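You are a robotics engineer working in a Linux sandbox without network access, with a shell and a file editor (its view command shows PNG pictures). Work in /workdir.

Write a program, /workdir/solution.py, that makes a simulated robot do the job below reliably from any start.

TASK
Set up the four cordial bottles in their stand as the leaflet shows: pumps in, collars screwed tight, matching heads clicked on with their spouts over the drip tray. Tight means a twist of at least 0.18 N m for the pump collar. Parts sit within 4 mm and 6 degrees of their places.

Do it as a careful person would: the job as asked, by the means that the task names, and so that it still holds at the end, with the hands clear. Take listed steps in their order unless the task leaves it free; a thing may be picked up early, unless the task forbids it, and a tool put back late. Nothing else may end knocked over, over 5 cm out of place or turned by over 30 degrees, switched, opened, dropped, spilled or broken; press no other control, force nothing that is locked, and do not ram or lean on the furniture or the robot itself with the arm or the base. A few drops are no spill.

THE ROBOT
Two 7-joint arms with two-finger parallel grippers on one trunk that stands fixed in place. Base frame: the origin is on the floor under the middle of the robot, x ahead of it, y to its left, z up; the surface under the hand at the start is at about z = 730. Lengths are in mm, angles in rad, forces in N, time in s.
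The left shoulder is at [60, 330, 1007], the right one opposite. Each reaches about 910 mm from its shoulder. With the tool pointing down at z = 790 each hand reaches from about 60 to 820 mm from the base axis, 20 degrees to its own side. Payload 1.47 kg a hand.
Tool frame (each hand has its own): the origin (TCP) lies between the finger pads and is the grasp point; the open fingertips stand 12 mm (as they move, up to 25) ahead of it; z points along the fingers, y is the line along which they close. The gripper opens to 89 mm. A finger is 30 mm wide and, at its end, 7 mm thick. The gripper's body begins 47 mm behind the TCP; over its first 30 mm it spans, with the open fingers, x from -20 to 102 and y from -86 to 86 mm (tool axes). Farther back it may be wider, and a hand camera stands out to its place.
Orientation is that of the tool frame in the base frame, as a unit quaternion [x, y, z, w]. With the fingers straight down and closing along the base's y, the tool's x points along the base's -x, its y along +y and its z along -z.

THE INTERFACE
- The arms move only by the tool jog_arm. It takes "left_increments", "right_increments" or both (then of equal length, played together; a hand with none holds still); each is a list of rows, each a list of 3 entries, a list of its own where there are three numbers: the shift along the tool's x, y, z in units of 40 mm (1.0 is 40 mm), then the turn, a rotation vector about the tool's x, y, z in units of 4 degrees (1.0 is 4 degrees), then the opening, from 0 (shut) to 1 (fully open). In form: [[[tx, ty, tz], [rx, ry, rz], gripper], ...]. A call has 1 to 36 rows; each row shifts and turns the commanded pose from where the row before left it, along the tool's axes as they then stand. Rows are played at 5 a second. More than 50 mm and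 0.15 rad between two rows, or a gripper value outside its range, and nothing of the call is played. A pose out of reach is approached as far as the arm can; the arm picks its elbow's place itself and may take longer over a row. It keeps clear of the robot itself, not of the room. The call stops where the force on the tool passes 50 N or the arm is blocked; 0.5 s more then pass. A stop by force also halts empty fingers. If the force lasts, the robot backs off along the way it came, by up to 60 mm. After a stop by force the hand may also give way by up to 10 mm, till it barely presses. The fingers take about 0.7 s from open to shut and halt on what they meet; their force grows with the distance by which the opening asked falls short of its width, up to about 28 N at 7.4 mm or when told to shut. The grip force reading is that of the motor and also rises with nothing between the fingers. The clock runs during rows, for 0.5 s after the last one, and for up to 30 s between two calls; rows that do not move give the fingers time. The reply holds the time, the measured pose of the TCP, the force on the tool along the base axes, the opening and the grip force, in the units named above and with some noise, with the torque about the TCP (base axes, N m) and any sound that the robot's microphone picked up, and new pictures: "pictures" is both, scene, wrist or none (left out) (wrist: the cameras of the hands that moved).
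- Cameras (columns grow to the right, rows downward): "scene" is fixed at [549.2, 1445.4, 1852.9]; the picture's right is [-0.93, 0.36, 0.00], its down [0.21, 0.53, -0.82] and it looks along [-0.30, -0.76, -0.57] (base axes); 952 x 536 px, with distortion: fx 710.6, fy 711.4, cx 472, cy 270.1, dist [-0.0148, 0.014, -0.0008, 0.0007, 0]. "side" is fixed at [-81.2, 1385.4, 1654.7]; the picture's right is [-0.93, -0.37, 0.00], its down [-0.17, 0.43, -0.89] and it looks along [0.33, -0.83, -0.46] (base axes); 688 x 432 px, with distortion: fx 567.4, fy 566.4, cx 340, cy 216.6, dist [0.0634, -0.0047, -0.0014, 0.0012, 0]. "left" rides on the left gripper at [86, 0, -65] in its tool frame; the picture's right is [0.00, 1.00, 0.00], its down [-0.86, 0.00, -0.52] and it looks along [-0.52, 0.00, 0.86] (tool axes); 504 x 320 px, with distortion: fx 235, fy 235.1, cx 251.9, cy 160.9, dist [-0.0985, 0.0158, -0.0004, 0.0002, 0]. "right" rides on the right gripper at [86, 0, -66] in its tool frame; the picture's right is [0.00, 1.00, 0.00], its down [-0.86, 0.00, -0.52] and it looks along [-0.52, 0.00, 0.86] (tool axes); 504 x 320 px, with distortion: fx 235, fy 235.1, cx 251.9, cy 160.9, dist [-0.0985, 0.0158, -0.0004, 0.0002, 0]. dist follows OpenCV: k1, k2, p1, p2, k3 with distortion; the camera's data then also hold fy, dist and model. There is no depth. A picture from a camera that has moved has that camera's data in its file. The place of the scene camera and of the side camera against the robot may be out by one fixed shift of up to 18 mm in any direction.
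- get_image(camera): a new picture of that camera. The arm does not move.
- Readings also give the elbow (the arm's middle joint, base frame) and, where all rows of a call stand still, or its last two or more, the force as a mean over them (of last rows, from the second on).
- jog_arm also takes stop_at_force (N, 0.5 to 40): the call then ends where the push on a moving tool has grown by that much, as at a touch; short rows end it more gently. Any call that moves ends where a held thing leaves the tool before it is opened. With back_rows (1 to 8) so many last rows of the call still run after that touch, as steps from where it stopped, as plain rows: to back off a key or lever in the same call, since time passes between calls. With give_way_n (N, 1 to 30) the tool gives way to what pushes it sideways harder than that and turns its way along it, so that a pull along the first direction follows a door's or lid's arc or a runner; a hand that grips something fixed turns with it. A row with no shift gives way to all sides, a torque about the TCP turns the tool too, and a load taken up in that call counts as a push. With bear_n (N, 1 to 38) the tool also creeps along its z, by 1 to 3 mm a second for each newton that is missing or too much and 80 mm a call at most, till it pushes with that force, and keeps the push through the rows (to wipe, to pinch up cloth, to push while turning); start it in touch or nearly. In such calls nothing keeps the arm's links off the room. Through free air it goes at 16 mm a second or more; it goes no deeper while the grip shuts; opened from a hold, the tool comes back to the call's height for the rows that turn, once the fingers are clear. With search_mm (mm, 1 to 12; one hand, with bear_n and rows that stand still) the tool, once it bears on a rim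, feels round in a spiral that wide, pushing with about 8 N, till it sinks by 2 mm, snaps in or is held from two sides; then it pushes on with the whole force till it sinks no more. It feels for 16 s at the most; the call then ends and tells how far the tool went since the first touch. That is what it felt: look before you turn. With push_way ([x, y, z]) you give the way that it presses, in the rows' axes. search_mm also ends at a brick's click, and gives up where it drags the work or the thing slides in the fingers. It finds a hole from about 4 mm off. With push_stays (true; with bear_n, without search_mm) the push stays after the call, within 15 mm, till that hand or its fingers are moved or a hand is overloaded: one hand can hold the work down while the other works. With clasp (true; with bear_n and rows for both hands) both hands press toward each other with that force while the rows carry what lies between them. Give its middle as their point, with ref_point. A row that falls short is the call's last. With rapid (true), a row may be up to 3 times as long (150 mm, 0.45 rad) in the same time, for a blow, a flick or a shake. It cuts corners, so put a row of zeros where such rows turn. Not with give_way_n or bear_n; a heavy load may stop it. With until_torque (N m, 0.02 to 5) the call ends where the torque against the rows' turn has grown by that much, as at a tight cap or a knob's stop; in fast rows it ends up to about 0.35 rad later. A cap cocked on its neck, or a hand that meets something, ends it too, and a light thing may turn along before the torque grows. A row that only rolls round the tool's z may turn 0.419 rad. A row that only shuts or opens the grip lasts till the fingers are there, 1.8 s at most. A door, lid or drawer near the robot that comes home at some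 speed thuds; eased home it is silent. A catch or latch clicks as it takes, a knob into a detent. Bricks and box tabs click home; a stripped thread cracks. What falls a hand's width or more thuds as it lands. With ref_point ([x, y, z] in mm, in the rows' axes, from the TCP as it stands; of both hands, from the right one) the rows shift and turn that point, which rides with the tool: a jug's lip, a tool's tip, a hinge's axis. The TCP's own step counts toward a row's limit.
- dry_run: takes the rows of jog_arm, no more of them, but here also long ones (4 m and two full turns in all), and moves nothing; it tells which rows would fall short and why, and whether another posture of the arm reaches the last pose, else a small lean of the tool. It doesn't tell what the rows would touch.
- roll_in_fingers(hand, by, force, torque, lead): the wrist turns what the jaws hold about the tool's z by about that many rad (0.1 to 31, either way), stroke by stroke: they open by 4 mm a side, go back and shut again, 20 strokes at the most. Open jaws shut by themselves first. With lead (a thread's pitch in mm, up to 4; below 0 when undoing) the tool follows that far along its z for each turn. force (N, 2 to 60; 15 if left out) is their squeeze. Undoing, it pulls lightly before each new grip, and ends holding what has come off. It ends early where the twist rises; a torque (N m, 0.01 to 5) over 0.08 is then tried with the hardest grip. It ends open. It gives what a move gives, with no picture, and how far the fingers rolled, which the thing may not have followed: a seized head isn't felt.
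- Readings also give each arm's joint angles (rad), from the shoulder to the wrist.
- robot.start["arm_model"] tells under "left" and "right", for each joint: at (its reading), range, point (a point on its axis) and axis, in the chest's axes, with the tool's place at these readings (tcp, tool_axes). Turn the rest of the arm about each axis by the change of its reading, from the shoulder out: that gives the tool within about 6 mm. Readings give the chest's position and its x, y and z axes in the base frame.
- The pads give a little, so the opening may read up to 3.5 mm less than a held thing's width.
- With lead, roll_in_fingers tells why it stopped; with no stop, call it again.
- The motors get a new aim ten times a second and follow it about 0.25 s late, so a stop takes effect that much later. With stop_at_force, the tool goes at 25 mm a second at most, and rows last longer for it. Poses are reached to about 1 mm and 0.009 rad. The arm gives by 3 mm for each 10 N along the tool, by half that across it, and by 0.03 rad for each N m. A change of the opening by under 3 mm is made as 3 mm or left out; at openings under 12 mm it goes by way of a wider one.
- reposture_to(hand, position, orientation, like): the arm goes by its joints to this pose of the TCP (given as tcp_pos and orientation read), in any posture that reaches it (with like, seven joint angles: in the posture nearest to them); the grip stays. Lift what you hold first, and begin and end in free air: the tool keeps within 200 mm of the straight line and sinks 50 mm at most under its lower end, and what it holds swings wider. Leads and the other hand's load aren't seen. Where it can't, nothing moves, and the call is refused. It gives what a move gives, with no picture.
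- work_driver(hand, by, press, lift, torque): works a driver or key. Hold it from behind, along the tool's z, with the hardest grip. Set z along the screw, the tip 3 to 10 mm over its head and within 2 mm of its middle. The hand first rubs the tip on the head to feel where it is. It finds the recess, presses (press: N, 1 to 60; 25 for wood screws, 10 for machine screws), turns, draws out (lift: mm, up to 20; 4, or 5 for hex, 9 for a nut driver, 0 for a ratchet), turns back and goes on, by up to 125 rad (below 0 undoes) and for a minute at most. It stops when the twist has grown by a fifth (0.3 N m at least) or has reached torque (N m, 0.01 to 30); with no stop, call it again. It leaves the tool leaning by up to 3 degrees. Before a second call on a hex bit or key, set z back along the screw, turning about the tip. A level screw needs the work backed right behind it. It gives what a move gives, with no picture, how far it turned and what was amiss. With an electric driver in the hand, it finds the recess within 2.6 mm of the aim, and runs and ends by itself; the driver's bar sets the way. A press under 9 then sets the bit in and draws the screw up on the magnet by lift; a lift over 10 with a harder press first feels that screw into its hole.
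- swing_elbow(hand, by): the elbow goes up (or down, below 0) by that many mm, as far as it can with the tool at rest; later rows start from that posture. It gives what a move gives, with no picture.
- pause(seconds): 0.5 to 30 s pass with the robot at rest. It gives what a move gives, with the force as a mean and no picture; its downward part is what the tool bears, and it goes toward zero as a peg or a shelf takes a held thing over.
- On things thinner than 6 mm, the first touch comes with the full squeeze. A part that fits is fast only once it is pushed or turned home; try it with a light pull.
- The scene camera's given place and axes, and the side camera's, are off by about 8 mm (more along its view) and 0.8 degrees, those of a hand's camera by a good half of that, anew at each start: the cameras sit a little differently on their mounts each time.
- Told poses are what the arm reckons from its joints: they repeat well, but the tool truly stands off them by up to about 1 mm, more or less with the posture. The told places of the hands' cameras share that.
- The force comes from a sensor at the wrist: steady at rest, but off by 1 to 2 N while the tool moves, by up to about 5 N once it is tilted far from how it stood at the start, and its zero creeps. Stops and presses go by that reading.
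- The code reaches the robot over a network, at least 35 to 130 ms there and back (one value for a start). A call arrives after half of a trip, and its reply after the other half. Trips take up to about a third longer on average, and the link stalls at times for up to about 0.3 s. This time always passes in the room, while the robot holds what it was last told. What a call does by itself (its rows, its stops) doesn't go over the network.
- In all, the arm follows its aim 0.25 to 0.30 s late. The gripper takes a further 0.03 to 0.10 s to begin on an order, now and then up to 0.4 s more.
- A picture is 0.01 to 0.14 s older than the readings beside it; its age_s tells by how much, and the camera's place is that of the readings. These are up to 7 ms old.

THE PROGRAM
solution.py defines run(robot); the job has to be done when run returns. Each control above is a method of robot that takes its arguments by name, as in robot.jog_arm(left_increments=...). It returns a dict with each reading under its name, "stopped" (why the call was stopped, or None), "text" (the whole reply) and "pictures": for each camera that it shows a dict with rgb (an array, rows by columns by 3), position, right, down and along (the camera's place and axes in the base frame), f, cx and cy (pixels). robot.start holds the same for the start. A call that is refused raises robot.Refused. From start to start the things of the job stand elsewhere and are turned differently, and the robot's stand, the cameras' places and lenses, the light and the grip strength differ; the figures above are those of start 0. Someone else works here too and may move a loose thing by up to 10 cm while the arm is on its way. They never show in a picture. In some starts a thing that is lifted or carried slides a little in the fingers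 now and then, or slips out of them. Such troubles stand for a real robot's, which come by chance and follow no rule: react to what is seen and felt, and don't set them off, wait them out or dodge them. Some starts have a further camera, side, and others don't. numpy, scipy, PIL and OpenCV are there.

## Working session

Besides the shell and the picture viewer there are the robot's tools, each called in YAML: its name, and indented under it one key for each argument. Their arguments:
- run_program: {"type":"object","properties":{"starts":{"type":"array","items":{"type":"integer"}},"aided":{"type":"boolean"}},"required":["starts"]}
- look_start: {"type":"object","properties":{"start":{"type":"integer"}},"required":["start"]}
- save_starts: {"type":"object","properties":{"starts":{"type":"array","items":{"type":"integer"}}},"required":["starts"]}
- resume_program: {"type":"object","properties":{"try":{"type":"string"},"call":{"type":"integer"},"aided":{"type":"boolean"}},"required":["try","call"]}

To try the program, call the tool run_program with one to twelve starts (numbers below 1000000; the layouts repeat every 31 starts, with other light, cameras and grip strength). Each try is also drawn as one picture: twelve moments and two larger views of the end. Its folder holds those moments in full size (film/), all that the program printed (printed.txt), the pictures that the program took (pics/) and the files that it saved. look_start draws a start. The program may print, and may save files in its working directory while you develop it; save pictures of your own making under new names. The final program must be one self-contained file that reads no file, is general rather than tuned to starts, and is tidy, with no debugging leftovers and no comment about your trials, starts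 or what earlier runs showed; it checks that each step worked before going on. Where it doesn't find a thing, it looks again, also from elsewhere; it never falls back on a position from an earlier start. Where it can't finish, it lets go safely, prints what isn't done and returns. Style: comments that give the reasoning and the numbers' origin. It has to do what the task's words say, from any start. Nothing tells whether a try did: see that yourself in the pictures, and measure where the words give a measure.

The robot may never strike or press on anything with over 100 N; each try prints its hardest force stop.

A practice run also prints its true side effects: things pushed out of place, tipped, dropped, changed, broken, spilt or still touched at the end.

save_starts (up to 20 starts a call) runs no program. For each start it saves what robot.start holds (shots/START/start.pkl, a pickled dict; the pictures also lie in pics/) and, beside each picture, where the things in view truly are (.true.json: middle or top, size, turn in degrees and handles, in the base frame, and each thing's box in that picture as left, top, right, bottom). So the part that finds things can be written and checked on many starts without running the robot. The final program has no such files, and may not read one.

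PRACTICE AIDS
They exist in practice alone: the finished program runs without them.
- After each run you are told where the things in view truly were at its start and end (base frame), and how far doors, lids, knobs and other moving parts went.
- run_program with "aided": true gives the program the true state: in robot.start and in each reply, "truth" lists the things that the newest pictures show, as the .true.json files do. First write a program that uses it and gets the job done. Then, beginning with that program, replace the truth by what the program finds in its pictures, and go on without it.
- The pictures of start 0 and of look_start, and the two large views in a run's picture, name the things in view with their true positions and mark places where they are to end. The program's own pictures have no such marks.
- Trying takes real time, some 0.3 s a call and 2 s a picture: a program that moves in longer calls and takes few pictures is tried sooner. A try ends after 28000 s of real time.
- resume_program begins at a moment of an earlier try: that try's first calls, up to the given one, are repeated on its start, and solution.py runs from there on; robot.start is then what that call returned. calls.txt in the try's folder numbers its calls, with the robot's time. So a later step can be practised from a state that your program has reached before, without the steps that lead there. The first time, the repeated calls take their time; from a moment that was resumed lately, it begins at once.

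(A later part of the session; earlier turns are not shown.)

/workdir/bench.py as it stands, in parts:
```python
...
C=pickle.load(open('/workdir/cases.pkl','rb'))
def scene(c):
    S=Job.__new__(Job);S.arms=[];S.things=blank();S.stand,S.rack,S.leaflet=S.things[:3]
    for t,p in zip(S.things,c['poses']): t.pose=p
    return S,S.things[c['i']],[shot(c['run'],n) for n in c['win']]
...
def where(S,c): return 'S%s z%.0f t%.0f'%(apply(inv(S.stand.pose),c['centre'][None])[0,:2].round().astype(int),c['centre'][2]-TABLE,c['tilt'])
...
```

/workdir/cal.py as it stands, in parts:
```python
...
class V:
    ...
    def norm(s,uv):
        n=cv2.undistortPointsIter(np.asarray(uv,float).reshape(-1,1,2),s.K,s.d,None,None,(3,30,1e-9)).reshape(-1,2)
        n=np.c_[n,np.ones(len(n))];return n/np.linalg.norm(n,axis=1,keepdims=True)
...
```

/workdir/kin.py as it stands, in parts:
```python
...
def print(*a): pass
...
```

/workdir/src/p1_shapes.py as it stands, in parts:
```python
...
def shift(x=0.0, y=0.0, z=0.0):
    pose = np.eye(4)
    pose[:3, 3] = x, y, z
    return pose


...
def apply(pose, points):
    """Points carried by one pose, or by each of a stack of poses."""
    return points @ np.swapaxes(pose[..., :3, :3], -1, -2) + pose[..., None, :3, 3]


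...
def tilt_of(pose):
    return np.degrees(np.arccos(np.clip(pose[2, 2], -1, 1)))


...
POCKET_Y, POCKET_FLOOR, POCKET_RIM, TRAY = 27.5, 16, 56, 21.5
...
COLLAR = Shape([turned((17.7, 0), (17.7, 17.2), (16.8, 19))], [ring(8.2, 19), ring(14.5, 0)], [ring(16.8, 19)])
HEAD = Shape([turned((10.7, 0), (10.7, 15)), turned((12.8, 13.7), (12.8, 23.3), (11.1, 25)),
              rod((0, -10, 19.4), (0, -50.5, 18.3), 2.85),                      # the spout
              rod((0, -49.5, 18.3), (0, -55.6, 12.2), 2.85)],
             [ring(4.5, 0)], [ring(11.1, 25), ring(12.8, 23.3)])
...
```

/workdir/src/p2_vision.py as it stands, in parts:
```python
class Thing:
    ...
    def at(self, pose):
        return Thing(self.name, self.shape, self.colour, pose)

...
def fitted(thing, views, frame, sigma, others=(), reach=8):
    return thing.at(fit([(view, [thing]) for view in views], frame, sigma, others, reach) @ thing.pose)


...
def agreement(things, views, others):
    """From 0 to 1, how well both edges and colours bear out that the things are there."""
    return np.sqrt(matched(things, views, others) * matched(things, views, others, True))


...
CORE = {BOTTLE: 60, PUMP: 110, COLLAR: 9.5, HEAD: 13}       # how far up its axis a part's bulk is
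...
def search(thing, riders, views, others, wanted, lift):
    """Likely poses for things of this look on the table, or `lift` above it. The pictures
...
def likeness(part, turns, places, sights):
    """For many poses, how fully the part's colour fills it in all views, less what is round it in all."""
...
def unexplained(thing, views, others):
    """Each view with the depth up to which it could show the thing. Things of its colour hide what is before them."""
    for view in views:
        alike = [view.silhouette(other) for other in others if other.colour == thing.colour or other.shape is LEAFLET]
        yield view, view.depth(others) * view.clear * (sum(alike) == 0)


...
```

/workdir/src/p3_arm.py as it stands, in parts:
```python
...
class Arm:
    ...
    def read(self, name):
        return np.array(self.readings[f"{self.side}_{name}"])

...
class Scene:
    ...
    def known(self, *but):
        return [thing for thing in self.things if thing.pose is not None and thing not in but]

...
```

```bash
cd /workdir && cat src/dev.py bench.py t61.py x_resume.py; cat x_hard.py
```

```text
# ================= DEV ONLY
import pickle, time, traceback
ROUNDS = 4
_LOG = open("log.txt", "w"); _S = {"n": 0, "pic": 0, "t": 0.0, "truth": None, "job": None}
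np.set_printoptions(suppress=True, linewidth=200, legacy="1.25")
def log(*a):
    print("[%d %.0fs]" % (_S["n"], _S["t"]), *a, file=_LOG, flush=True)
def ps(p):
    return "None" if p is None else "(%.1f %.1f %.1f y%.1f t%.1f)" % (*p[:3, 3], yaw_of(p), tilt_of(p))
def st(p):
    s = to_step(p); return "[%.1f %.1f %.1f | %.1f %.1f %.1f]" % (*s[:3], *np.degrees(s[3:]))
def terr(thing):
    names = {STAND: "bottle stand", BOTTLE: "cordial bottle", PUMP: "pump", COLLAR: "pump collar", HEAD: "pump head"}
    T = [t for t in _S["truth"] or [] if t["name"] == names.get(thing.shape)]
    if not T: return ""
    c = apply(thing.pose, np.array([(0, -22.5 * (thing.shape is HEAD), thing.shape.high[2] / 2)]))[0]
    t = min(T, key=lambda t: norm(c - t["centre"]))
    return "ERR %s tilt %d" % ((c - t["centre"]).round(1), t["tilt"]) if norm(c - t["centre"]) < 40 else "ERR far"
def overlay(v, t, others, size=300):
    pts = outline(t, v, others)[0]
    px = v.project(pts if len(pts) > 5 else apply(t.pose, t.shape.points)); lo, hi = px.min(0), px.max(0)
    s = min(max(hi - lo) * 1.15 + 24, 600); c0 = (lo + hi) / 2 - s / 2; k = size / s
    im = cv2.warpAffine(np.clip(v.rgb[:, :, ::-1], 0, 1) ** 0.75, np.array([[k, 0, -k * c0[0]], [0, k, -k * c0[1]]]), (size, size), flags=cv2.INTER_CUBIC)
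    im = np.uint8(np.clip(im, 0, 1) * 255)
    for q in (v.project(pts) - c0) * k:
        cv2.circle(im, tuple(np.int32(np.clip(q, -1e4, 1e4) * 16).tolist()), 8, (255, 0, 255), -1, cv2.LINE_AA, 4)
    return im
def dev_fit(tag, part, g, scores, views, others):
    _S["pic"] += 1
    log("  %s#%d %s" % (tag, _S["pic"], part.name), ps(g.pose), "d", (g.middle - part.middle).round(1), "agr", np.round(scores, 2), terr(g))
    cv2.imwrite("o%03d.jpg" % _S["pic"], overlay(views[-1], g, others))
def dev_hold(arm, view, part, best, others):
    _S["pic"] += 1
    log("  hold#%d %s" % (_S["pic"], part.name), "change", st(inv(part.pose @ arm.grasp.frame) @ best.pose @ arm.grasp.frame),
        "vs nominal", st(inv(arm.pose @ inv(arm.grasp.pose) @ arm.grasp.frame) @ best.pose @ arm.grasp.frame), "agr %.2f" % agreement(best, [view], others), terr(best))
    cv2.imwrite("o%03d.jpg" % _S["pic"], overlay(view, best, others))
_call = Arm.call
def _dcall(self, control, **k):
    if "like" in k and self.load:
        d = self.read("joint angles") - k["like"]; e = norm(self.pose[:3, 3] - k["position"])
        if abs(d).max() > 0.25 or e > 8: log("DRIFT", d.round(2), "off %.0f" % e, "j6 %.2f" % k["like"][5])
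    r = _call(self, control, **k); _S["n"] += 1; _S["t"] = r["time"]
    if r.get("truth"): _S["truth"] = r["truth"]
    if r.get("pictures"):
        P = dict(r["pictures"][self.side]); P["rgb"] = cv2.imencode(".png", np.asarray(P["rgb"], np.uint8))[1]; J = _S["job"]
        pickle.dump(dict(P=P, side=self.side, pose=self.pose, w=self.width, mount=self.mount, gain=self.gain, truth=r.get("truth"),
                         things=[t.pose for t in J.things], load=J.things.index(self.load) if self.load else None,
                         grasp=tuple(self.grasp) if self.grasp else None), open("s%04d.pkl" % _S["n"], "wb"))
    ex = [l for l in r["text"].split("\n") if not l.startswith(("left_", "right_", "chest", "time", "head pan", "truth", "left joints", "right joints"))]
    if "like" in k and abs(self.read("joint angles") - k["like"]).max() > 0.3: log("POSTURE", np.round(k["like"], 2), self.read("joint angles").round(2))
    opts = {a: b for a, b in k.items() if a in ("stop_at_force", "bear_n", "search_mm", "by")}
    print("[%d %.0fs]      ." % (_S["n"], _S["t"]), self.side[0], control[:4], opts or "", ps(self.pose @ DOWN), "w", self.width, "F", self.read("force"), "T", self.read("ft_torque"), " | ".join(ex)[:260], file=_LOG, flush=True)
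    return r
Arm.call = _dcall
def _wrap(cls, name, before=None, after=None):
    f = getattr(cls, name)
    def g(self, *a, **k):
        if before: log(name.upper(), before(self, *a, **k))
        r = f(self, *a, **k)
        if after: after(self, r, *a)
        return r
    setattr(cls, name, g)
def _stance(s):
    return "none" if not s.arm else "%s cost %.1f grasp %.1f foot %d tool %s way %s" % (s.arm.side, s.cost, s.grasp.cost, s.grasp.by_foot, ps(s.tool @ DOWN), s.way.round(2))
def _stock(self, views):
    for t in self.things:
        log("   stock", t.name, ps(t.pose), "" if t.pose is None else "agr %.2f %s" % (agreement(t, views, self.known(t)), terr(t)))
_wrap(Scene, "survey", None, _stock)
_wrap(Hands, "take", lambda s, p, stance, r: p.name + " " + _stance(stance))
_wrap(Hands, "fetch", None, lambda s, r, *a: log("PLACE", _stance(r)))
for _n in ("set_down", "hand_over", "slide"): _wrap(Hands, _n, lambda *a, **k: "")
_wrap(Job, "install", lambda s, p, c: "%s -> %s cpu %.0f" % (p.name, c, time.process_time()))
_wrap(Hands, "stroke", None, lambda s, r, p: log("STROKE", p.name, ps(p.pose), "none" if not r.arm else "%s cost %.0f tool %s way %s" % (r.arm.side, r.cost, ps(r.tool @ DOWN), r.way.round()), "cpu %.0f" % time.process_time()))
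_wrap(Job, "tighten", lambda s, c: c)
_init = Job.__init__
def _dinit(self, robot):
    _S["job"] = self; _init(self, robot)
Job.__init__ = _dinit
_run = run
def run(robot):
    try:
        _run(robot)
    except Exception:
        log(traceback.format_exc()); print(traceback.format_exc()[-400:])
    log("END cpu %.0f" % time.process_time())
# bench.py OUT [case numbers]: find() on logged falls
import sys,os
_src=os.environ.get('SRC','src')
exec(open('/workdir/t58.py').read().split("if __name__=='__main__':\n    ims")[0])
C=pickle.load(open('/workdir/cases.pkl','rb'))
def scene(c):
    S=Job.__new__(Job);S.arms=[];S.things=blank();S.stand,S.rack,S.leaflet=S.things[:3]
    for t,p in zip(S.things,c['poses']): t.pose=p
    return S,S.things[c['i']],[shot(c['run'],n) for n in c['win']]
def centre(t): return apply(t.pose,np.array([(0,-22.5*(t.shape is HEAD),t.shape.high[2]/2)]))[0]
def where(S,c): return 'S%s z%.0f t%.0f'%(apply(inv(S.stand.pose),c['centre'][None])[0,:2].round().astype(int),c['centre'][2]-TABLE,c['tilt'])
if __name__=='__main__':
    res={}
    for k in [int(a) for a in sys.argv[2:]] or range(len(C)):
        c=C[k];S,t,views=scene(c);t0=time.process_time()
        ok=S.find(t,views[:9])
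        if not ok and len(views)>9: ok=S.find(t,views,FAINT)
        dt=time.process_time()-t0
        if ok:
            e=norm(centre(t)-c['centre']);te=abs(tilt_of(t.pose)-c['tilt'])
            if t.shape is COLLAR: te=min(te,abs(180-tilt_of(t.pose)-c['tilt']))
            v='ok  ' if e<5 and te<10 else 'NEAR' if e<14 and te<35 else 'BAD '
            print(k,v,c['run'],c['name'],where(S,c),'err %.1f %.0f agr %.2f'%(e,te,agreement(t,views,S.known(t))),'%.0fs'%dt,flush=True)
        else: print(k,'NONE',c['run'],c['name'],where(S,c),'%.0fs'%dt,flush=True)
        res[k]=t.pose;pickle.dump(res,open(f'/workdir/v/{sys.argv[1]}.pkl','wb'))
exec(open('/workdir/bench.py').read().split("if __name__=='__main__':\n    res")[0])
res={}
for k in [int(a) for a in sys.argv[2:]]:
    c=C[k];S,t,views=scene(c);others=S.known(t);t0=time.process_time()
    starts=[s for lift in (0,TRAY-3,POCKET_RIM-3) for s in search(t,[],views,others,4 if t.shape is COLLAR else 1,lift)]
    starts+=[S.stand.pose@shift(x,y,z) for x in range(-140,141,35) for y,z in ((-40,TRAY),(POCKET_Y,140))]
    starts=sorted(starts,key=lambda s:norm(centre(t.at(s))-c['centre']))[:3]
    t1=time.process_time();sights=list(unexplained(t,views,others));t2=time.process_time()
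    print(k,c['name'],where(S,c));best=0
    for s in starts:
        t3=time.process_time();out=tumbled(t.at(s),sights);t4=time.process_time();line='  seed %.0f:'%norm(centre(t.at(s))-c['centre'])
        for p in out:
            g=t.at(p);cs=lambda g:likeness(t,g.pose[None,:3,:3],g.pose[None,:3,3],sights)[0];line+=' | %.0f/%.0f c%.2f'%(norm(centre(g)-c['centre']),tilt_of(g.pose)-c['tilt'],cs(g))
            for px in (4,4,2): g=fitted(g,views,shift(*g.middle),(8,8,8,.2,.2,.3),others,px)
            a=agreement(g,views,others)
            if a>best: best=a;res[k]=g.pose
            line+=' > %.0f/%.0f c%.2f a%.2f'%(norm(centre(g)-c['centre']),tilt_of(g.pose)-c['tilt'],cs(g),a)
        print(line,flush=True)
pickle.dump(res,open(f'v/{sys.argv[1]}.pkl','wb'))

# practice only: pick the job up in the middle of an earlier try (aided), and stop after _N installs
_AM = {"left": {"at": [0.7203, 0.02653, 0.09983, 1.63293, -0.00227, 1.48231, -2.32111], "range": [[-3.05433, 3.05433], [-2.02458, 2.05949], [-3.05433, 3.05433], [-0.05236, 3.15905], [-3.05433, 3.05433], [-1.65806, 3.10669], [-3.05433, 3.05433]], "point": [[60.0, 330.0, 0.0], [60.0, 330.0, 0.0], [65.8, 324.9, 292.9], [101.6, 286.5, 291.5], [339.1, 32.1, 338.4], [339.1, 32.1, 338.4], [390.9, -23.5, 241.4]], "axis": [[0.0, 0.0, -1.0], [0.6597, 0.7516, 0.0], [-0.0199, 0.0175, -0.9997], [0.7313, 0.6821, -0.0026], [-0.6792, 0.7286, 0.0884], [0.7314, 0.6819, -0.0003], [0.0002, 0.0003, 1.0]], "slides": [False, False, False, False, False, False, False], "tcp": [390.8, -23.6, 91.6], "tool_axes": [[-1.0, -0.0001, 0.0002], [-0.0001, 1.0, -0.0003], [-0.0002, -0.0003, -1.0]]}, "right": {"at": [-0.99047, -0.64752, 0.64403, 2.22023, 0.37315, 1.47306, 2.65342], "range": [[-3.05433, 3.05433], [-2.02458, 2.05949], [-3.05433, 3.05433],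 [-0.05236, 3.15905], [-3.05433, 3.05433], [-1.65806, 3.10669], [-3.05433, 3.05433]], "point": [[60.0, -330.0, 0.0], [60.0, -330.0, 0.0], [-36.9, -182.2, 233.7], [7.8, -192.9, 259.0], [328.2, -331.5, 297.3], [328.2, -331.5, 297.3], [395.3, -367.1, 200.2]], "axis": [[0.0, 0.0, 1.0], [0.8363, 0.5482, 0.0], [-0.3307, 0.5045, 0.7976], [0.4062, 0.8389, -0.3622], [0.8784, -0.4677, -0.0981], [0.47, 0.8827, 0.0007], [-0.0001, 0.0008, -1.0]], "slides": [False, False, False, False, False, False, False], "tcp": [395.3, -367.0, 50.4], "tool_axes": [[-1.0, 0.0012, 0.0001], [0.0012, 1.0, 0.0008], [-0.0001, 0.0008, -1.0]]}}
_N = [1]
_run2 = run
def run(robot):
    robot.start.setdefault("arm_model", _AM)
    print("resumed: widths", robot.start["left_gripper_width"], robot.start["right_gripper_width"])
    for side in ("left", "right"):
        if robot.start[side + "_tcp_pos"][2] < 900:
            a = Arm(robot, dict(robot.start), side); print(ps(a.pose @ DOWN), a.read("force")); a.grip(a.width + 16); a.jog(raised(a.pose, 130), stop_at_force=6); a.jog(raised(a.pose, 130), stop_at_force=6)
    _run2(robot)
_ts = Job.take_stock
def _dts(self, things, views, least=SEEN):
    if not self.pockets:
        S = [t for t in _ALL if t["name"] == "bottle stand"][-1]; self.stand.pose = shift(*S["centre"][:2], TABLE) @ turn("z", S["yaw"])
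        self.pockets = dict(zip(COLOURS, POCKET_X))
        for c in COLOURS:
            for name in ("cordial bottle", "pump", "pump collar", "pump head"):
                p = self.next_parts(c)[0]; seat = self.seat(p.shape, c)
                T = [t for t in _ALL if t["name"] == name and norm(p.at(seat).middle - t["centre"]) < 14]
                if p.shape is COLLAR and T and T[0]["centre"][2] < 885: self.tight.add(c); seat = self.seat(COLLAR, c)
                if not T and not (p.shape is HEAD and c == "yellow" and agreement(p.at(seat), views, self.known()) > 0.2): break
                p.pose, p.base = seat, self.stand; self.stacks[c].append(p)
                if p.shape is HEAD: self.clicked.add(c)
    _ts(self, things, views, least)
Job.take_stock = _dts
_ALL = []
_c2 = Arm.call
def _dc2(self, control, **k):
    r = _c2(self, control, **k); _ALL.extend(r.get("truth") or []); return r
Arm.call = _dc2
class _Done(BaseException): pass
_inst = Job.install
def _dinst(self, *a):
    _inst(self, *a); _N[0] -= 1
    if not _N[0]: log("INSTALLED"); print("INSTALLED"); self.steps_left = lambda: iter(()); self.look_round = lambda: None
Job.install = _dinst
_leave = Job.leave
def _dleave(self):
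    print("left:", [x[1:] for x in self.steps_left()][:1]); self.steps_left = lambda: iter(()); _leave(self)
Job.leave = _dleave

# practice only: after the bottles, parts are let fall by the stand or the rack again and again, and fetched back
_rng = np.random.default_rng()
_KINDS = [PUMP, COLLAR, HEAD, PUMP, COLLAR, HEAD, PUMP]
_work = Job.work
def _drop(J, part):
    arm = J.holder(part)
    for _ in range(60):
        if _rng.random() < (0.35 if part.shape is PUMP else 0.2): xy = (mat_of(J.rack.pose) @ (_rng.uniform(-170, 110), _rng.uniform(-70, 0), 0, 1))[:2]
        else: xy = (J.stand.pose @ (_rng.uniform(-170, 170), _rng.uniform(-70, 90), 0, 1))[:2]
        for z in np.arange(TABLE + 70, TABLE + 230, 20):
            tool = shift(*(xy - part.middle[:2]), z - part.lowest) @ arm.pose
            j, ok = arm.solve([tool])
            if ok[0] and J.room(arm, j)[0] > 22:
                J.park(J.other_arm(arm)); J.travel(arm, tool); log("DROP", part.name, ps(part.pose))
                arm.load = part.pose = None; arm.grip(arm.width + 12); arm.jog(raised(arm.pose, 30)); return
    raise Mishap("no place to drop")
def _where(J, part):
    if part.pose is None: return "unseen"
    return "S%s R%s z%.0f t%.0f" % (*(apply(inv(p), part.middle[None])[0, :2].round().astype(int) for p in (J.stand.pose, mat_of(J.rack.pose))), part.lowest - TABLE, tilt_of(part.pose))
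def _dwork(J):
    steps = J.steps_left
    J.steps_left = lambda: (s for s in steps() if "bottle" in s[2])
    lr = J.look_round; J.look_round = lambda: any(J.steps_left()) and lr()
    _work(J); J.look_round = lr
    J.install = lambda p, c: J.fetch(p, J.seat(p.shape, c))
    lost, res = [], []
    for shape in _KINDS:
        try:
            pool = [t for t in J.known(*lost) if t.shape is shape and t.base is not J.stand and t.colour != "yellow"]
            J.next_parts = lambda c: pool
            for _ in range(3):
                try:
                    J.put("green"); part = next(p for p in pool if J.holder(p)); _drop(J, part); break
                except (Mishap, StopIteration) as m:
                    log("MISHAP setup", m); J.look_round()
            else: continue
            pool, notes, first = [part], [], None
            for rnd in range(7):
                try:
                    J.look_round(); log("LIES", part.name, _where(J, part), terr(part) if part.pose is not None else ""); first = first or _where(J, part)
                    for _ in range(3):
                        if not J.holder(part) and part.base is not J.stand or J.holder(part) and J.holder(part).grasp.by_foot: J.put("green")
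                    if J.holder(part) or part.base is J.stand: break
                except Mishap as m:
                    log("MISHAP", m); notes.append(str(m).split()[-2][:4] + str(m).split()[2][:4])
                    if notes[-3:] == 3 * ["thecan"] or len(notes) > 2 and all(n.startswith("be") for n in notes[-3:]): break
            ok = bool(J.holder(part)) or part.base is J.stand
            log("RESULT", "ok" if ok else "FAIL", part.name, first, notes); res.append("ok" if ok else "FAIL")
            if not ok: lost.append(part); J.things = [t if t is not part or part.pose is not None else J.leaflet for t in J.things]
            elif J.holder(part): J.set_down(J.holder(part), None)
        except Mishap as m: log("MISHAP harness", m)
    _print(res)
Job.work = _dwork
_print = print
def print(*a, **k):
    if k or not str(a[0]).startswith("Looking"): _print(*a, **k)
```

```bash
cd /workdir && cp solution_051.py solution.py && cat t58.py t59.py && cat v/base.txt | grep -v " ok " && grep -h "w [2-7]\.[0-9] " runs/0[34]*/log.txt 2>/dev/null | head -5; df -h /workdir | tail -1; ls runs | tail -30
```

```text
# crops round a world point in the survey after call n:  t58.py RUN n x y z [radius]
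exec(open('/workdir/ld.py').read().split("if __name__")[0])
def tour(run,n,k=9): return [shot(run,m) for m in [m for m in shots(run) if m>n][:k]]
def crops(vs,p,r=60,size=220,things=(),mask=None):
    ims=[]
    for v in vs:
        c=v.project(np.array([p],float))[0];s=2*r*FOCAL/max(norm(p-v.eye),1);k=size/s;c0=c-s/2
        src=np.clip(v.rgb[:,:,::-1],0,1)**0.8 if mask is None else np.dstack([v.mask(mask)]*3)
        im=cv2.warpAffine(src*(0.4+0.6*v.clear[...,None]).astype(np.float32),np.array([[k,0,-k*c0[0]],[0,k,-k*c0[1]]]),(size,size),flags=cv2.INTER_CUBIC)
        im=np.uint8(np.clip(im,0,1)*255)
        for t in things:
            for q in (v.project(outline(t,v,[x for x in v.T if x.pose is not None and x.name!=t.name])[0])-c0)*k: cv2.circle(im,tuple(np.int32(np.clip(q,-1e4,1e4)*16).tolist()),10,(255,0,255),-1,cv2.LINE_AA,4)
        ims.append(im)
    return ims
if __name__=='__main__':
    ims=[]
    for a in sys.argv[1:]:
        run,n,x,y,z=a.split(',')
        ims+=crops(tour(run,int(n)),np.array([x,y,z],float)+(0,0,TABLE),size=200)
    mont(ims,'/workdir/v/a.png',9)
exec(open('/workdir/bench.py').read().split("if __name__=='__main__':\n    res")[0])
ims=[]
for k in [int(a) for a in sys.argv[2:]]:
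    c=C[k];S,t,views=scene(c)
    sc=[(-sample(v.clear,v.project(c['centre'][None])[None])[0,0].astype(float)+S.hidden(v.eye,c['centre'][None],S.known())[0]+norm(v.eye-c['centre'])/3000,i) for i,v in enumerate(views)]
    vs=[views[i] for _,i in sorted(sc)[:5]]
    p=pickle.load(open(f'v/{sys.argv[1]}.pkl','rb')).get(k)
    r=max(t.radius*1.1,45)
    row=crops(vs,c['centre'],r,190,[t.at(p)] if p is not None else [])+crops(vs,c['centre'],r,190,mask=t.colour)
    cv2.putText(row[0],'#%d'%k,(3,40),0,0.7,(0,0,255),2)
    ims+=row
mont(ims,'/workdir/v/a.png',10)
2 NONE 021_start156 pump S[-35  26] z117 t0 11s
7 BAD  021_start160 pump S[-113 -118] z9 t85 err 20.3 0 agr 0.39 4s
10 NONE 021_start163 pump S[-35  28] z117 t0 11s
11 NONE 021_start163 collar S[35 28] z159 t0 10s
13 NONE 021_start166 pump S[-106   29] z117 t0 12s
14 NONE 021_start166 collar S[36 28] z159 t0 8s
15 NONE 021_start167 pump S[-107   27] z117 t0 9s
16 NONE 021_start167 collar S[105  27] z159 t0 9s
20 NONE 021_start170 pump S[-107   29] z117 t0 17s
21 NONE 021_start170 collar S[-35  27] z159 t0 16s
24 NONE 021_start174 green bottle S[-48  49] z118 t33 22s
26 NONE 021_start175 pump S[ 67 125] z9 t85 7s
29 NONE 021_start178 pump S[-105   28] z117 t0 7s
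31 NEAR 021_start178 collar S[ -2 -47] z31 t180 err 1.2 12 agr 0.36 7s
47 NEAR 029_start32 pump S[ 128 -237] z28 t103 err 12.5 8 agr 0.51 3s
79 NONE 030_start39 pump S[-33  98] z45 t58 17s
81 NONE 030_start46 pump S[-202  159] z13 t82 17s
90 NEAR 030_start56 pump S[109 154] z9 t85 err 7.0 0 agr 0.50 2s
96 NEAR 040_start274 teal head S[154  41] z16 t169 err 2.6 11 agr 0.59 5s
102 BAD  041_start35 collar S[-43 -40] z31 t0 err 3.7 60 agr 0.29 7s
103 BAD  041_start35 red head S[220   7] z24 t81 err 2.7 67 agr 0.43 4s
116 BAD  041_start43 collar S[-75  33] z143 t62 err 458.6 28 agr 0.23 17s
117 NONE 041_start43 pump S[-77 -47] z45 t58 6s
118 BAD  041_start46 pump S[  6 241] z15 t85 err 16.5 0 agr 0.39 3s
119 BAD  041_start46 pump S[ 15 245] z15 t85 err 17.1 0 agr 0.40 3s
120 NONE 041_start46 collar S[-32  34] z159 t41 17s
133 NONE 041_start55 pump S[269  28] z16 t81 16s
134 NONE 041_start55 collar S[-15 -46] z31 t0 18s
140 NONE 041_start57 collar S[ 17 -32] z31 t0 18s
[321 652s]      . l jog_  (714.8 85.9 758.9 y-66.2 t4.7) w 5.5 F [ 0.3  0.1 -0.8] T [-0.04  0.05  0.02] 
[322 654s]      . l jog_  (714.8 85.8 823.4 y-66.2 t4.6) w 5.5 F [ 0.2  0.1 -1.5] T [-0.02  0.02  0.01] 
[323 655s]      . l jog_  (715.1 85.7 823.6 y-66.2 t4.7) w 5.5 F [ 0.2  0.  -1. ] T [-0.01  0.03  0.01] 
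[324 661s]      . l jog_  (715.6 86.4 921.9 y-66.1 t4.6) w 5.5 F [ 0.   0.2 -1.6] T [-0.03  0.01  0.01] 
[325 662s]      . l repo  (715.0 84.8 924.1 y-66.2 t4.6) w 5.5 F [ 0.3  0.2 -0.9] T [-0.04  0.05  0.01] 
/dev/vda        252G  7.4G   74G  10% /
045_start295
045_start296
045_start297
045_start298
045_start299
045_start300
045_start301
045_start302
045_start303
045_start304
045_start305
045_start306
047_start296
048_start296
049_start296
050_start296
051_start307
051_start308
051_start309
051_start310
051_start311
051_start312
051_start313
051_start319
051_start320
051_start327
051_start332
051_start358
052_start312
053_start313
```

```bash
cd /workdir && cat > t62.py <<'EOF'
# variants of the all-orientation search, from seeds near the truth
exec(open('/workdir/bench.py').read().split("if __name__=='__main__':\n    res")[0])
def tumbled(part, sights, seed=0):
    random, core = np.random.default_rng(seed), np.array([0, 0, CORE[part.shape]])
    centre, poses = apply(part.pose, core[None]), []
    for scatter in (6 + part.radius / 12, 1 + part.radius / 20):
        turns = Rotation.from_quat(random.normal(size=(N0, 4))).as_matrix()
        if not poses: turns[:300] = part.pose[:3, :3]
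        centres = centre + random.normal(0, scatter, (N0, 3))
        scores = likeness(part, turns, centres - turns @ core, sights)
        for count, spread in zip(np.geomspace(400, 30, 30).astype(int), np.geomspace(1, 0.25, 30)):
            best = np.argsort(-scores)[:count]
            turns, centres, scores = turns[best], centres[best], scores[best]
            steps = random.normal(size=(count, 6)) * spread * random.uniform(0.2, 1.2, (count, 1))
            steps *= np.r_[4, 4, 4 + part.radius / 8, np.full(3, 12 / part.radius)]
            steps[::5] = random.normal(size=steps[::5].shape) * (0, 0, 0, 0, 0, 2)
            steps[1::10, 3:] = random.normal(size=steps[1::10, 3:].shape) * 2
            new_turns = turns @ Rotation.from_rotvec(steps[:, 3:]).as_matrix()
            new_centres = centres + (turns @ steps[:, :3, None])[..., 0]
            new_scores = likeness(part, new_turns, new_centres - new_turns @ core, sights)
            better = new_scores > scores
            turns[better], centres[better], scores[better] = new_turns[better], new_centres[better], new_scores[better]
        ends = np.array([(0, 0, 0), (0, -50 * (part.shape is HEAD), part.shape.high[2])]);got=[]
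        for number in np.argsort(-scores):
            pose = shift(*centres[number] - turns[number] @ core)
            pose[:3, :3] = turns[number]
            if all(norm(apply(pose - other, ends)).max() > 12 for other in got): got.append(pose)
        poses+=got[:2]
        centre=centres[scores.argmax()]
    return poses
N0=int(os.environ.get('N0',1500))
res={}
for k in [int(a) for a in sys.argv[2:]]:
    c=C[k];S,t,views=scene(c);others=S.known(t)
    starts=[s for lift in (0,TRAY-3,POCKET_RIM-3) for s in search(t,[],views,others,4 if t.shape is COLLAR else 1,lift)]
    starts+=[S.stand.pose@shift(x,y,z) for x in range(-140,141,35) for y,z in ((-40,TRAY),(POCKET_Y,140))]
    starts=sorted(starts,key=lambda s:norm(centre(t.at(s))-c['centre']))[:3]
    sights=list(unexplained(t,views,others))
    print(k,c['name'],where(S,c),len(views));best=0
    for i,s in enumerate(starts):
        out=tumbled(t.at(s),sights,i);line='  seed %.0f:'%norm(centre(t.at(s))-c['centre'])
        for p in out:
            g=t.at(p);cs=lambda g:likeness(t,g.pose[None,:3,:3],g.pose[None,:3,3],sights)[0];line+=' | %.0f/%.0f c%.2f'%(norm(centre(g)-c['centre']),tilt_of(g.pose)-c['tilt'],cs(g))
            for px in (4,4,2): g=fitted(g,views,shift(*g.middle),(8,8,8,.2,.2,.3),others,px)
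            a=agreement(g,views,others)
            if a>best: best=a;res[k]=g.pose
            line+=' > %.0f/%.0f c%.2f a%.2f'%(norm(centre(g)-c['centre']),tilt_of(g.pose)-c['tilt'],cs(g),a)
        print(line,flush=True)
pickle.dump(res,open(f'v/{sys.argv[1]}.pkl','wb'))
EOF
time python3 t62.py q 146 147 148 79 81 103 144 && python3 t59.py q 146 147 148 79 81
```

```text
146 green head S[ 26 -27] z57 t83 9
  seed 17: | 24/36 c0.26 > 18/34 c0.32 a0.29 | 22/-35 c0.22 > 20/-36 c0.20 a0.16 | 20/10 c0.36 > 15/30 c0.34 a0.36 | 11/8 c0.36 > 5/6 c0.25 a0.36
  seed 19: | 15/-40 c0.21 > 12/-48 c0.21 a0.18 | 16/-4 c0.21 > 12/0 c0.15 a0.14 | 13/-48 c0.22 > 13/-50 c0.20 a0.17 | 20/-21 c0.22 > 23/-27 c0.06 a0.12
  seed 20: | 18/19 c0.33 > 15/21 c0.23 a0.34 | 20/11 c0.32 > 14/-5 c0.35 a0.35 | 17/-1 c0.41 > 15/-23 c0.37 a0.36 | 6/14 c0.39 > 2/8 c0.33 a0.39
147 green head S[ 26 -18] z55 t80 9
  seed 20: | 17/27 c0.28 > 1/0 c0.41 a0.57 | 31/-1 c0.26 > 20/-0 c0.36 a0.25 | 13/20 c0.39 > 1/0 c0.41 a0.57 | 23/-24 c0.36 > 17/-24 c0.30 a0.38
  seed 26: | 23/-27 c0.31 > 19/-26 c0.33 a0.36 | 22/-37 c0.31 > 20/-38 c0.24 a0.31 | 9/22 c0.46 > 1/4 c0.39 a0.56 | 20/36 c0.40 > 18/34 c0.35 a0.27
  seed 27: | 22/72 c0.34 > 25/60 c0.27 a0.36 | 28/-32 c0.30 > 25/-25 c0.27 a0.24 | 9/32 c0.41 > 1/2 c0.41 a0.56 | 23/-25 c0.39 > 21/-34 c0.39 a0.35
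148 green head S[ 26 -17] z55 t80 9
  seed 21: | 23/34 c0.30 > 22/41 c0.24 a0.37 | 21/-4 c0.29 > 20/-16 c0.24 a0.27 | 10/21 c0.43 > 1/0 c0.41 a0.56 | 24/-31 c0.38 > 21/-36 c0.36 a0.34
  seed 25: | 31/36 c0.27 > 18/45 c0.27 a0.33 | 31/30 c0.26 > 25/50 c0.32 a0.34 | 12/40 c0.43 > 4/25 c0.35 a0.42 | 25/63 c0.37 > 26/61 c0.28 a0.36
  seed 26: | 25/4 c0.32 > 22/-14 c0.25 a0.26 | 19/18 c0.31 > 18/-5 c0.26 a0.30 | 7/21 c0.47 > 1/7 c0.38 a0.51 | 3/-3 c0.43 > 1/0 c0.41 a0.56
79 pump S[-33  98] z45 t58 13
  seed 41: | 13/-14 c0.23 > 17/-3 c0.23 a0.27 | 17/-23 c0.22 > 15/-20 c0.22 a0.21 | 19/-3 c0.25 > 20/0 c0.22 a0.25 | 21/-23 c0.25 > 17/-20 c0.22 a0.20
  seed 60: | 43/85 c0.10 > 48/83 c0.06 a0.12 | 26/85 c0.10 > 36/87 c0.08 a0.11 | 13/-17 c0.17 > 17/-7 c0.19 a0.25 | 30/25 c0.16 > 29/23 c0.13 a0.22
  seed 63: | 11/-1 c0.25 > 5/1 c0.10 a0.34 | 78/100 c0.22 > 80/98 c0.22 a0.17 | 18/-3 c0.25 > 20/-0 c0.23 a0.26 | 56/103 c0.24 > 56/103 c0.22 a0.18
81 pump S[-202  159] z13 t82 13
  seed 49: | 8/23 c0.17 > 10/21 c0.15 a0.25 | 17/-1 c0.15 > 21/-1 c0.15 a0.39 | 13/25 c0.16 > 15/25 c0.14 a0.21 | 11/20 c0.16 > 14/22 c0.01 a0.17
  seed 61: | 76/45 c0.17 > 68/50 c0.12 a0.10 | 77/-33 c0.16 > 70/-40 c0.13 a0.10 | 64/12 c0.17 > 56/22 c0.12 a0.18 | 70/58 c0.17 > 63/58 c0.13 a0.12
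  seed 63: | 35/-48 c0.09 > 35/-46 c0.08 a0.20 | 65/52 c0.09 > 68/55 c0.10 a0.19 | 30/-6 c0.14 > 23/-5 c0.14 a0.36 | 31/-23 c0.13 > 26/-21 c0.12 a0.26
103 red head S[220   7] z24 t81 9
  seed 7: | 9/8 c0.43 > 2/0 c0.41 a0.58 | 8/21 c0.42 > 2/0 c0.41 a0.58 | 8/15 c0.44 > 2/0 c0.41 a0.58 | 11/91 c0.41 > 3/65 c0.39 a0.49
  seed 9: | 8/61 c0.48 > 4/46 c0.42 a0.50 | 9/76 c0.45 > 4/76 c0.35 a0.40 | 7/45 c0.44 > 3/40 c0.41 a0.48 | 5/92 c0.43 > 3/65 c0.39 a0.48
  seed 9: | 4/-30 c0.47 > 2/-0 c0.41 a0.58 | 6/42 c0.46 > 3/35 c0.43 a0.48 | 7/1 c0.47 > 2/0 c0.41 a0.58 | 4/-22 c0.47 > 2/0 c0.41 a0.58
144 green bottle S[ 36 -71] z48 t70 9
  seed 2: | 7/29 c0.38 > 4/24 c0.32 a0.27 | 5/25 c0.36 > 2/26 c0.35 a0.28 | 2/-8 c0.38 > 1/-1 c0.36 a0.62 | 9/27 c0.37 > 4/27 c0.32 a0.26
  seed 12: | 11/3 c0.39 > 1/-1 c0.38 a0.62 | 15/10 c0.37 > 4/-3 c0.31 a0.36 | 6/-3 c0.40 > 1/-1 c0.38 a0.62 | 12/5 c0.39 > 5/-4 c0.31 a0.36
  seed 20: | 3/-8 c0.37 > 1/-1 c0.31 a0.62 | 8/25 c0.36 > 3/35 c0.31 a0.36 | 5/-1 c0.38 > 1/-1 c0.38 a0.62 | 5/-18 c0.37 > 1/-1 c0.36 a0.62
real	0m54.186s
user	0m54.383s
sys	0m0.618s
```

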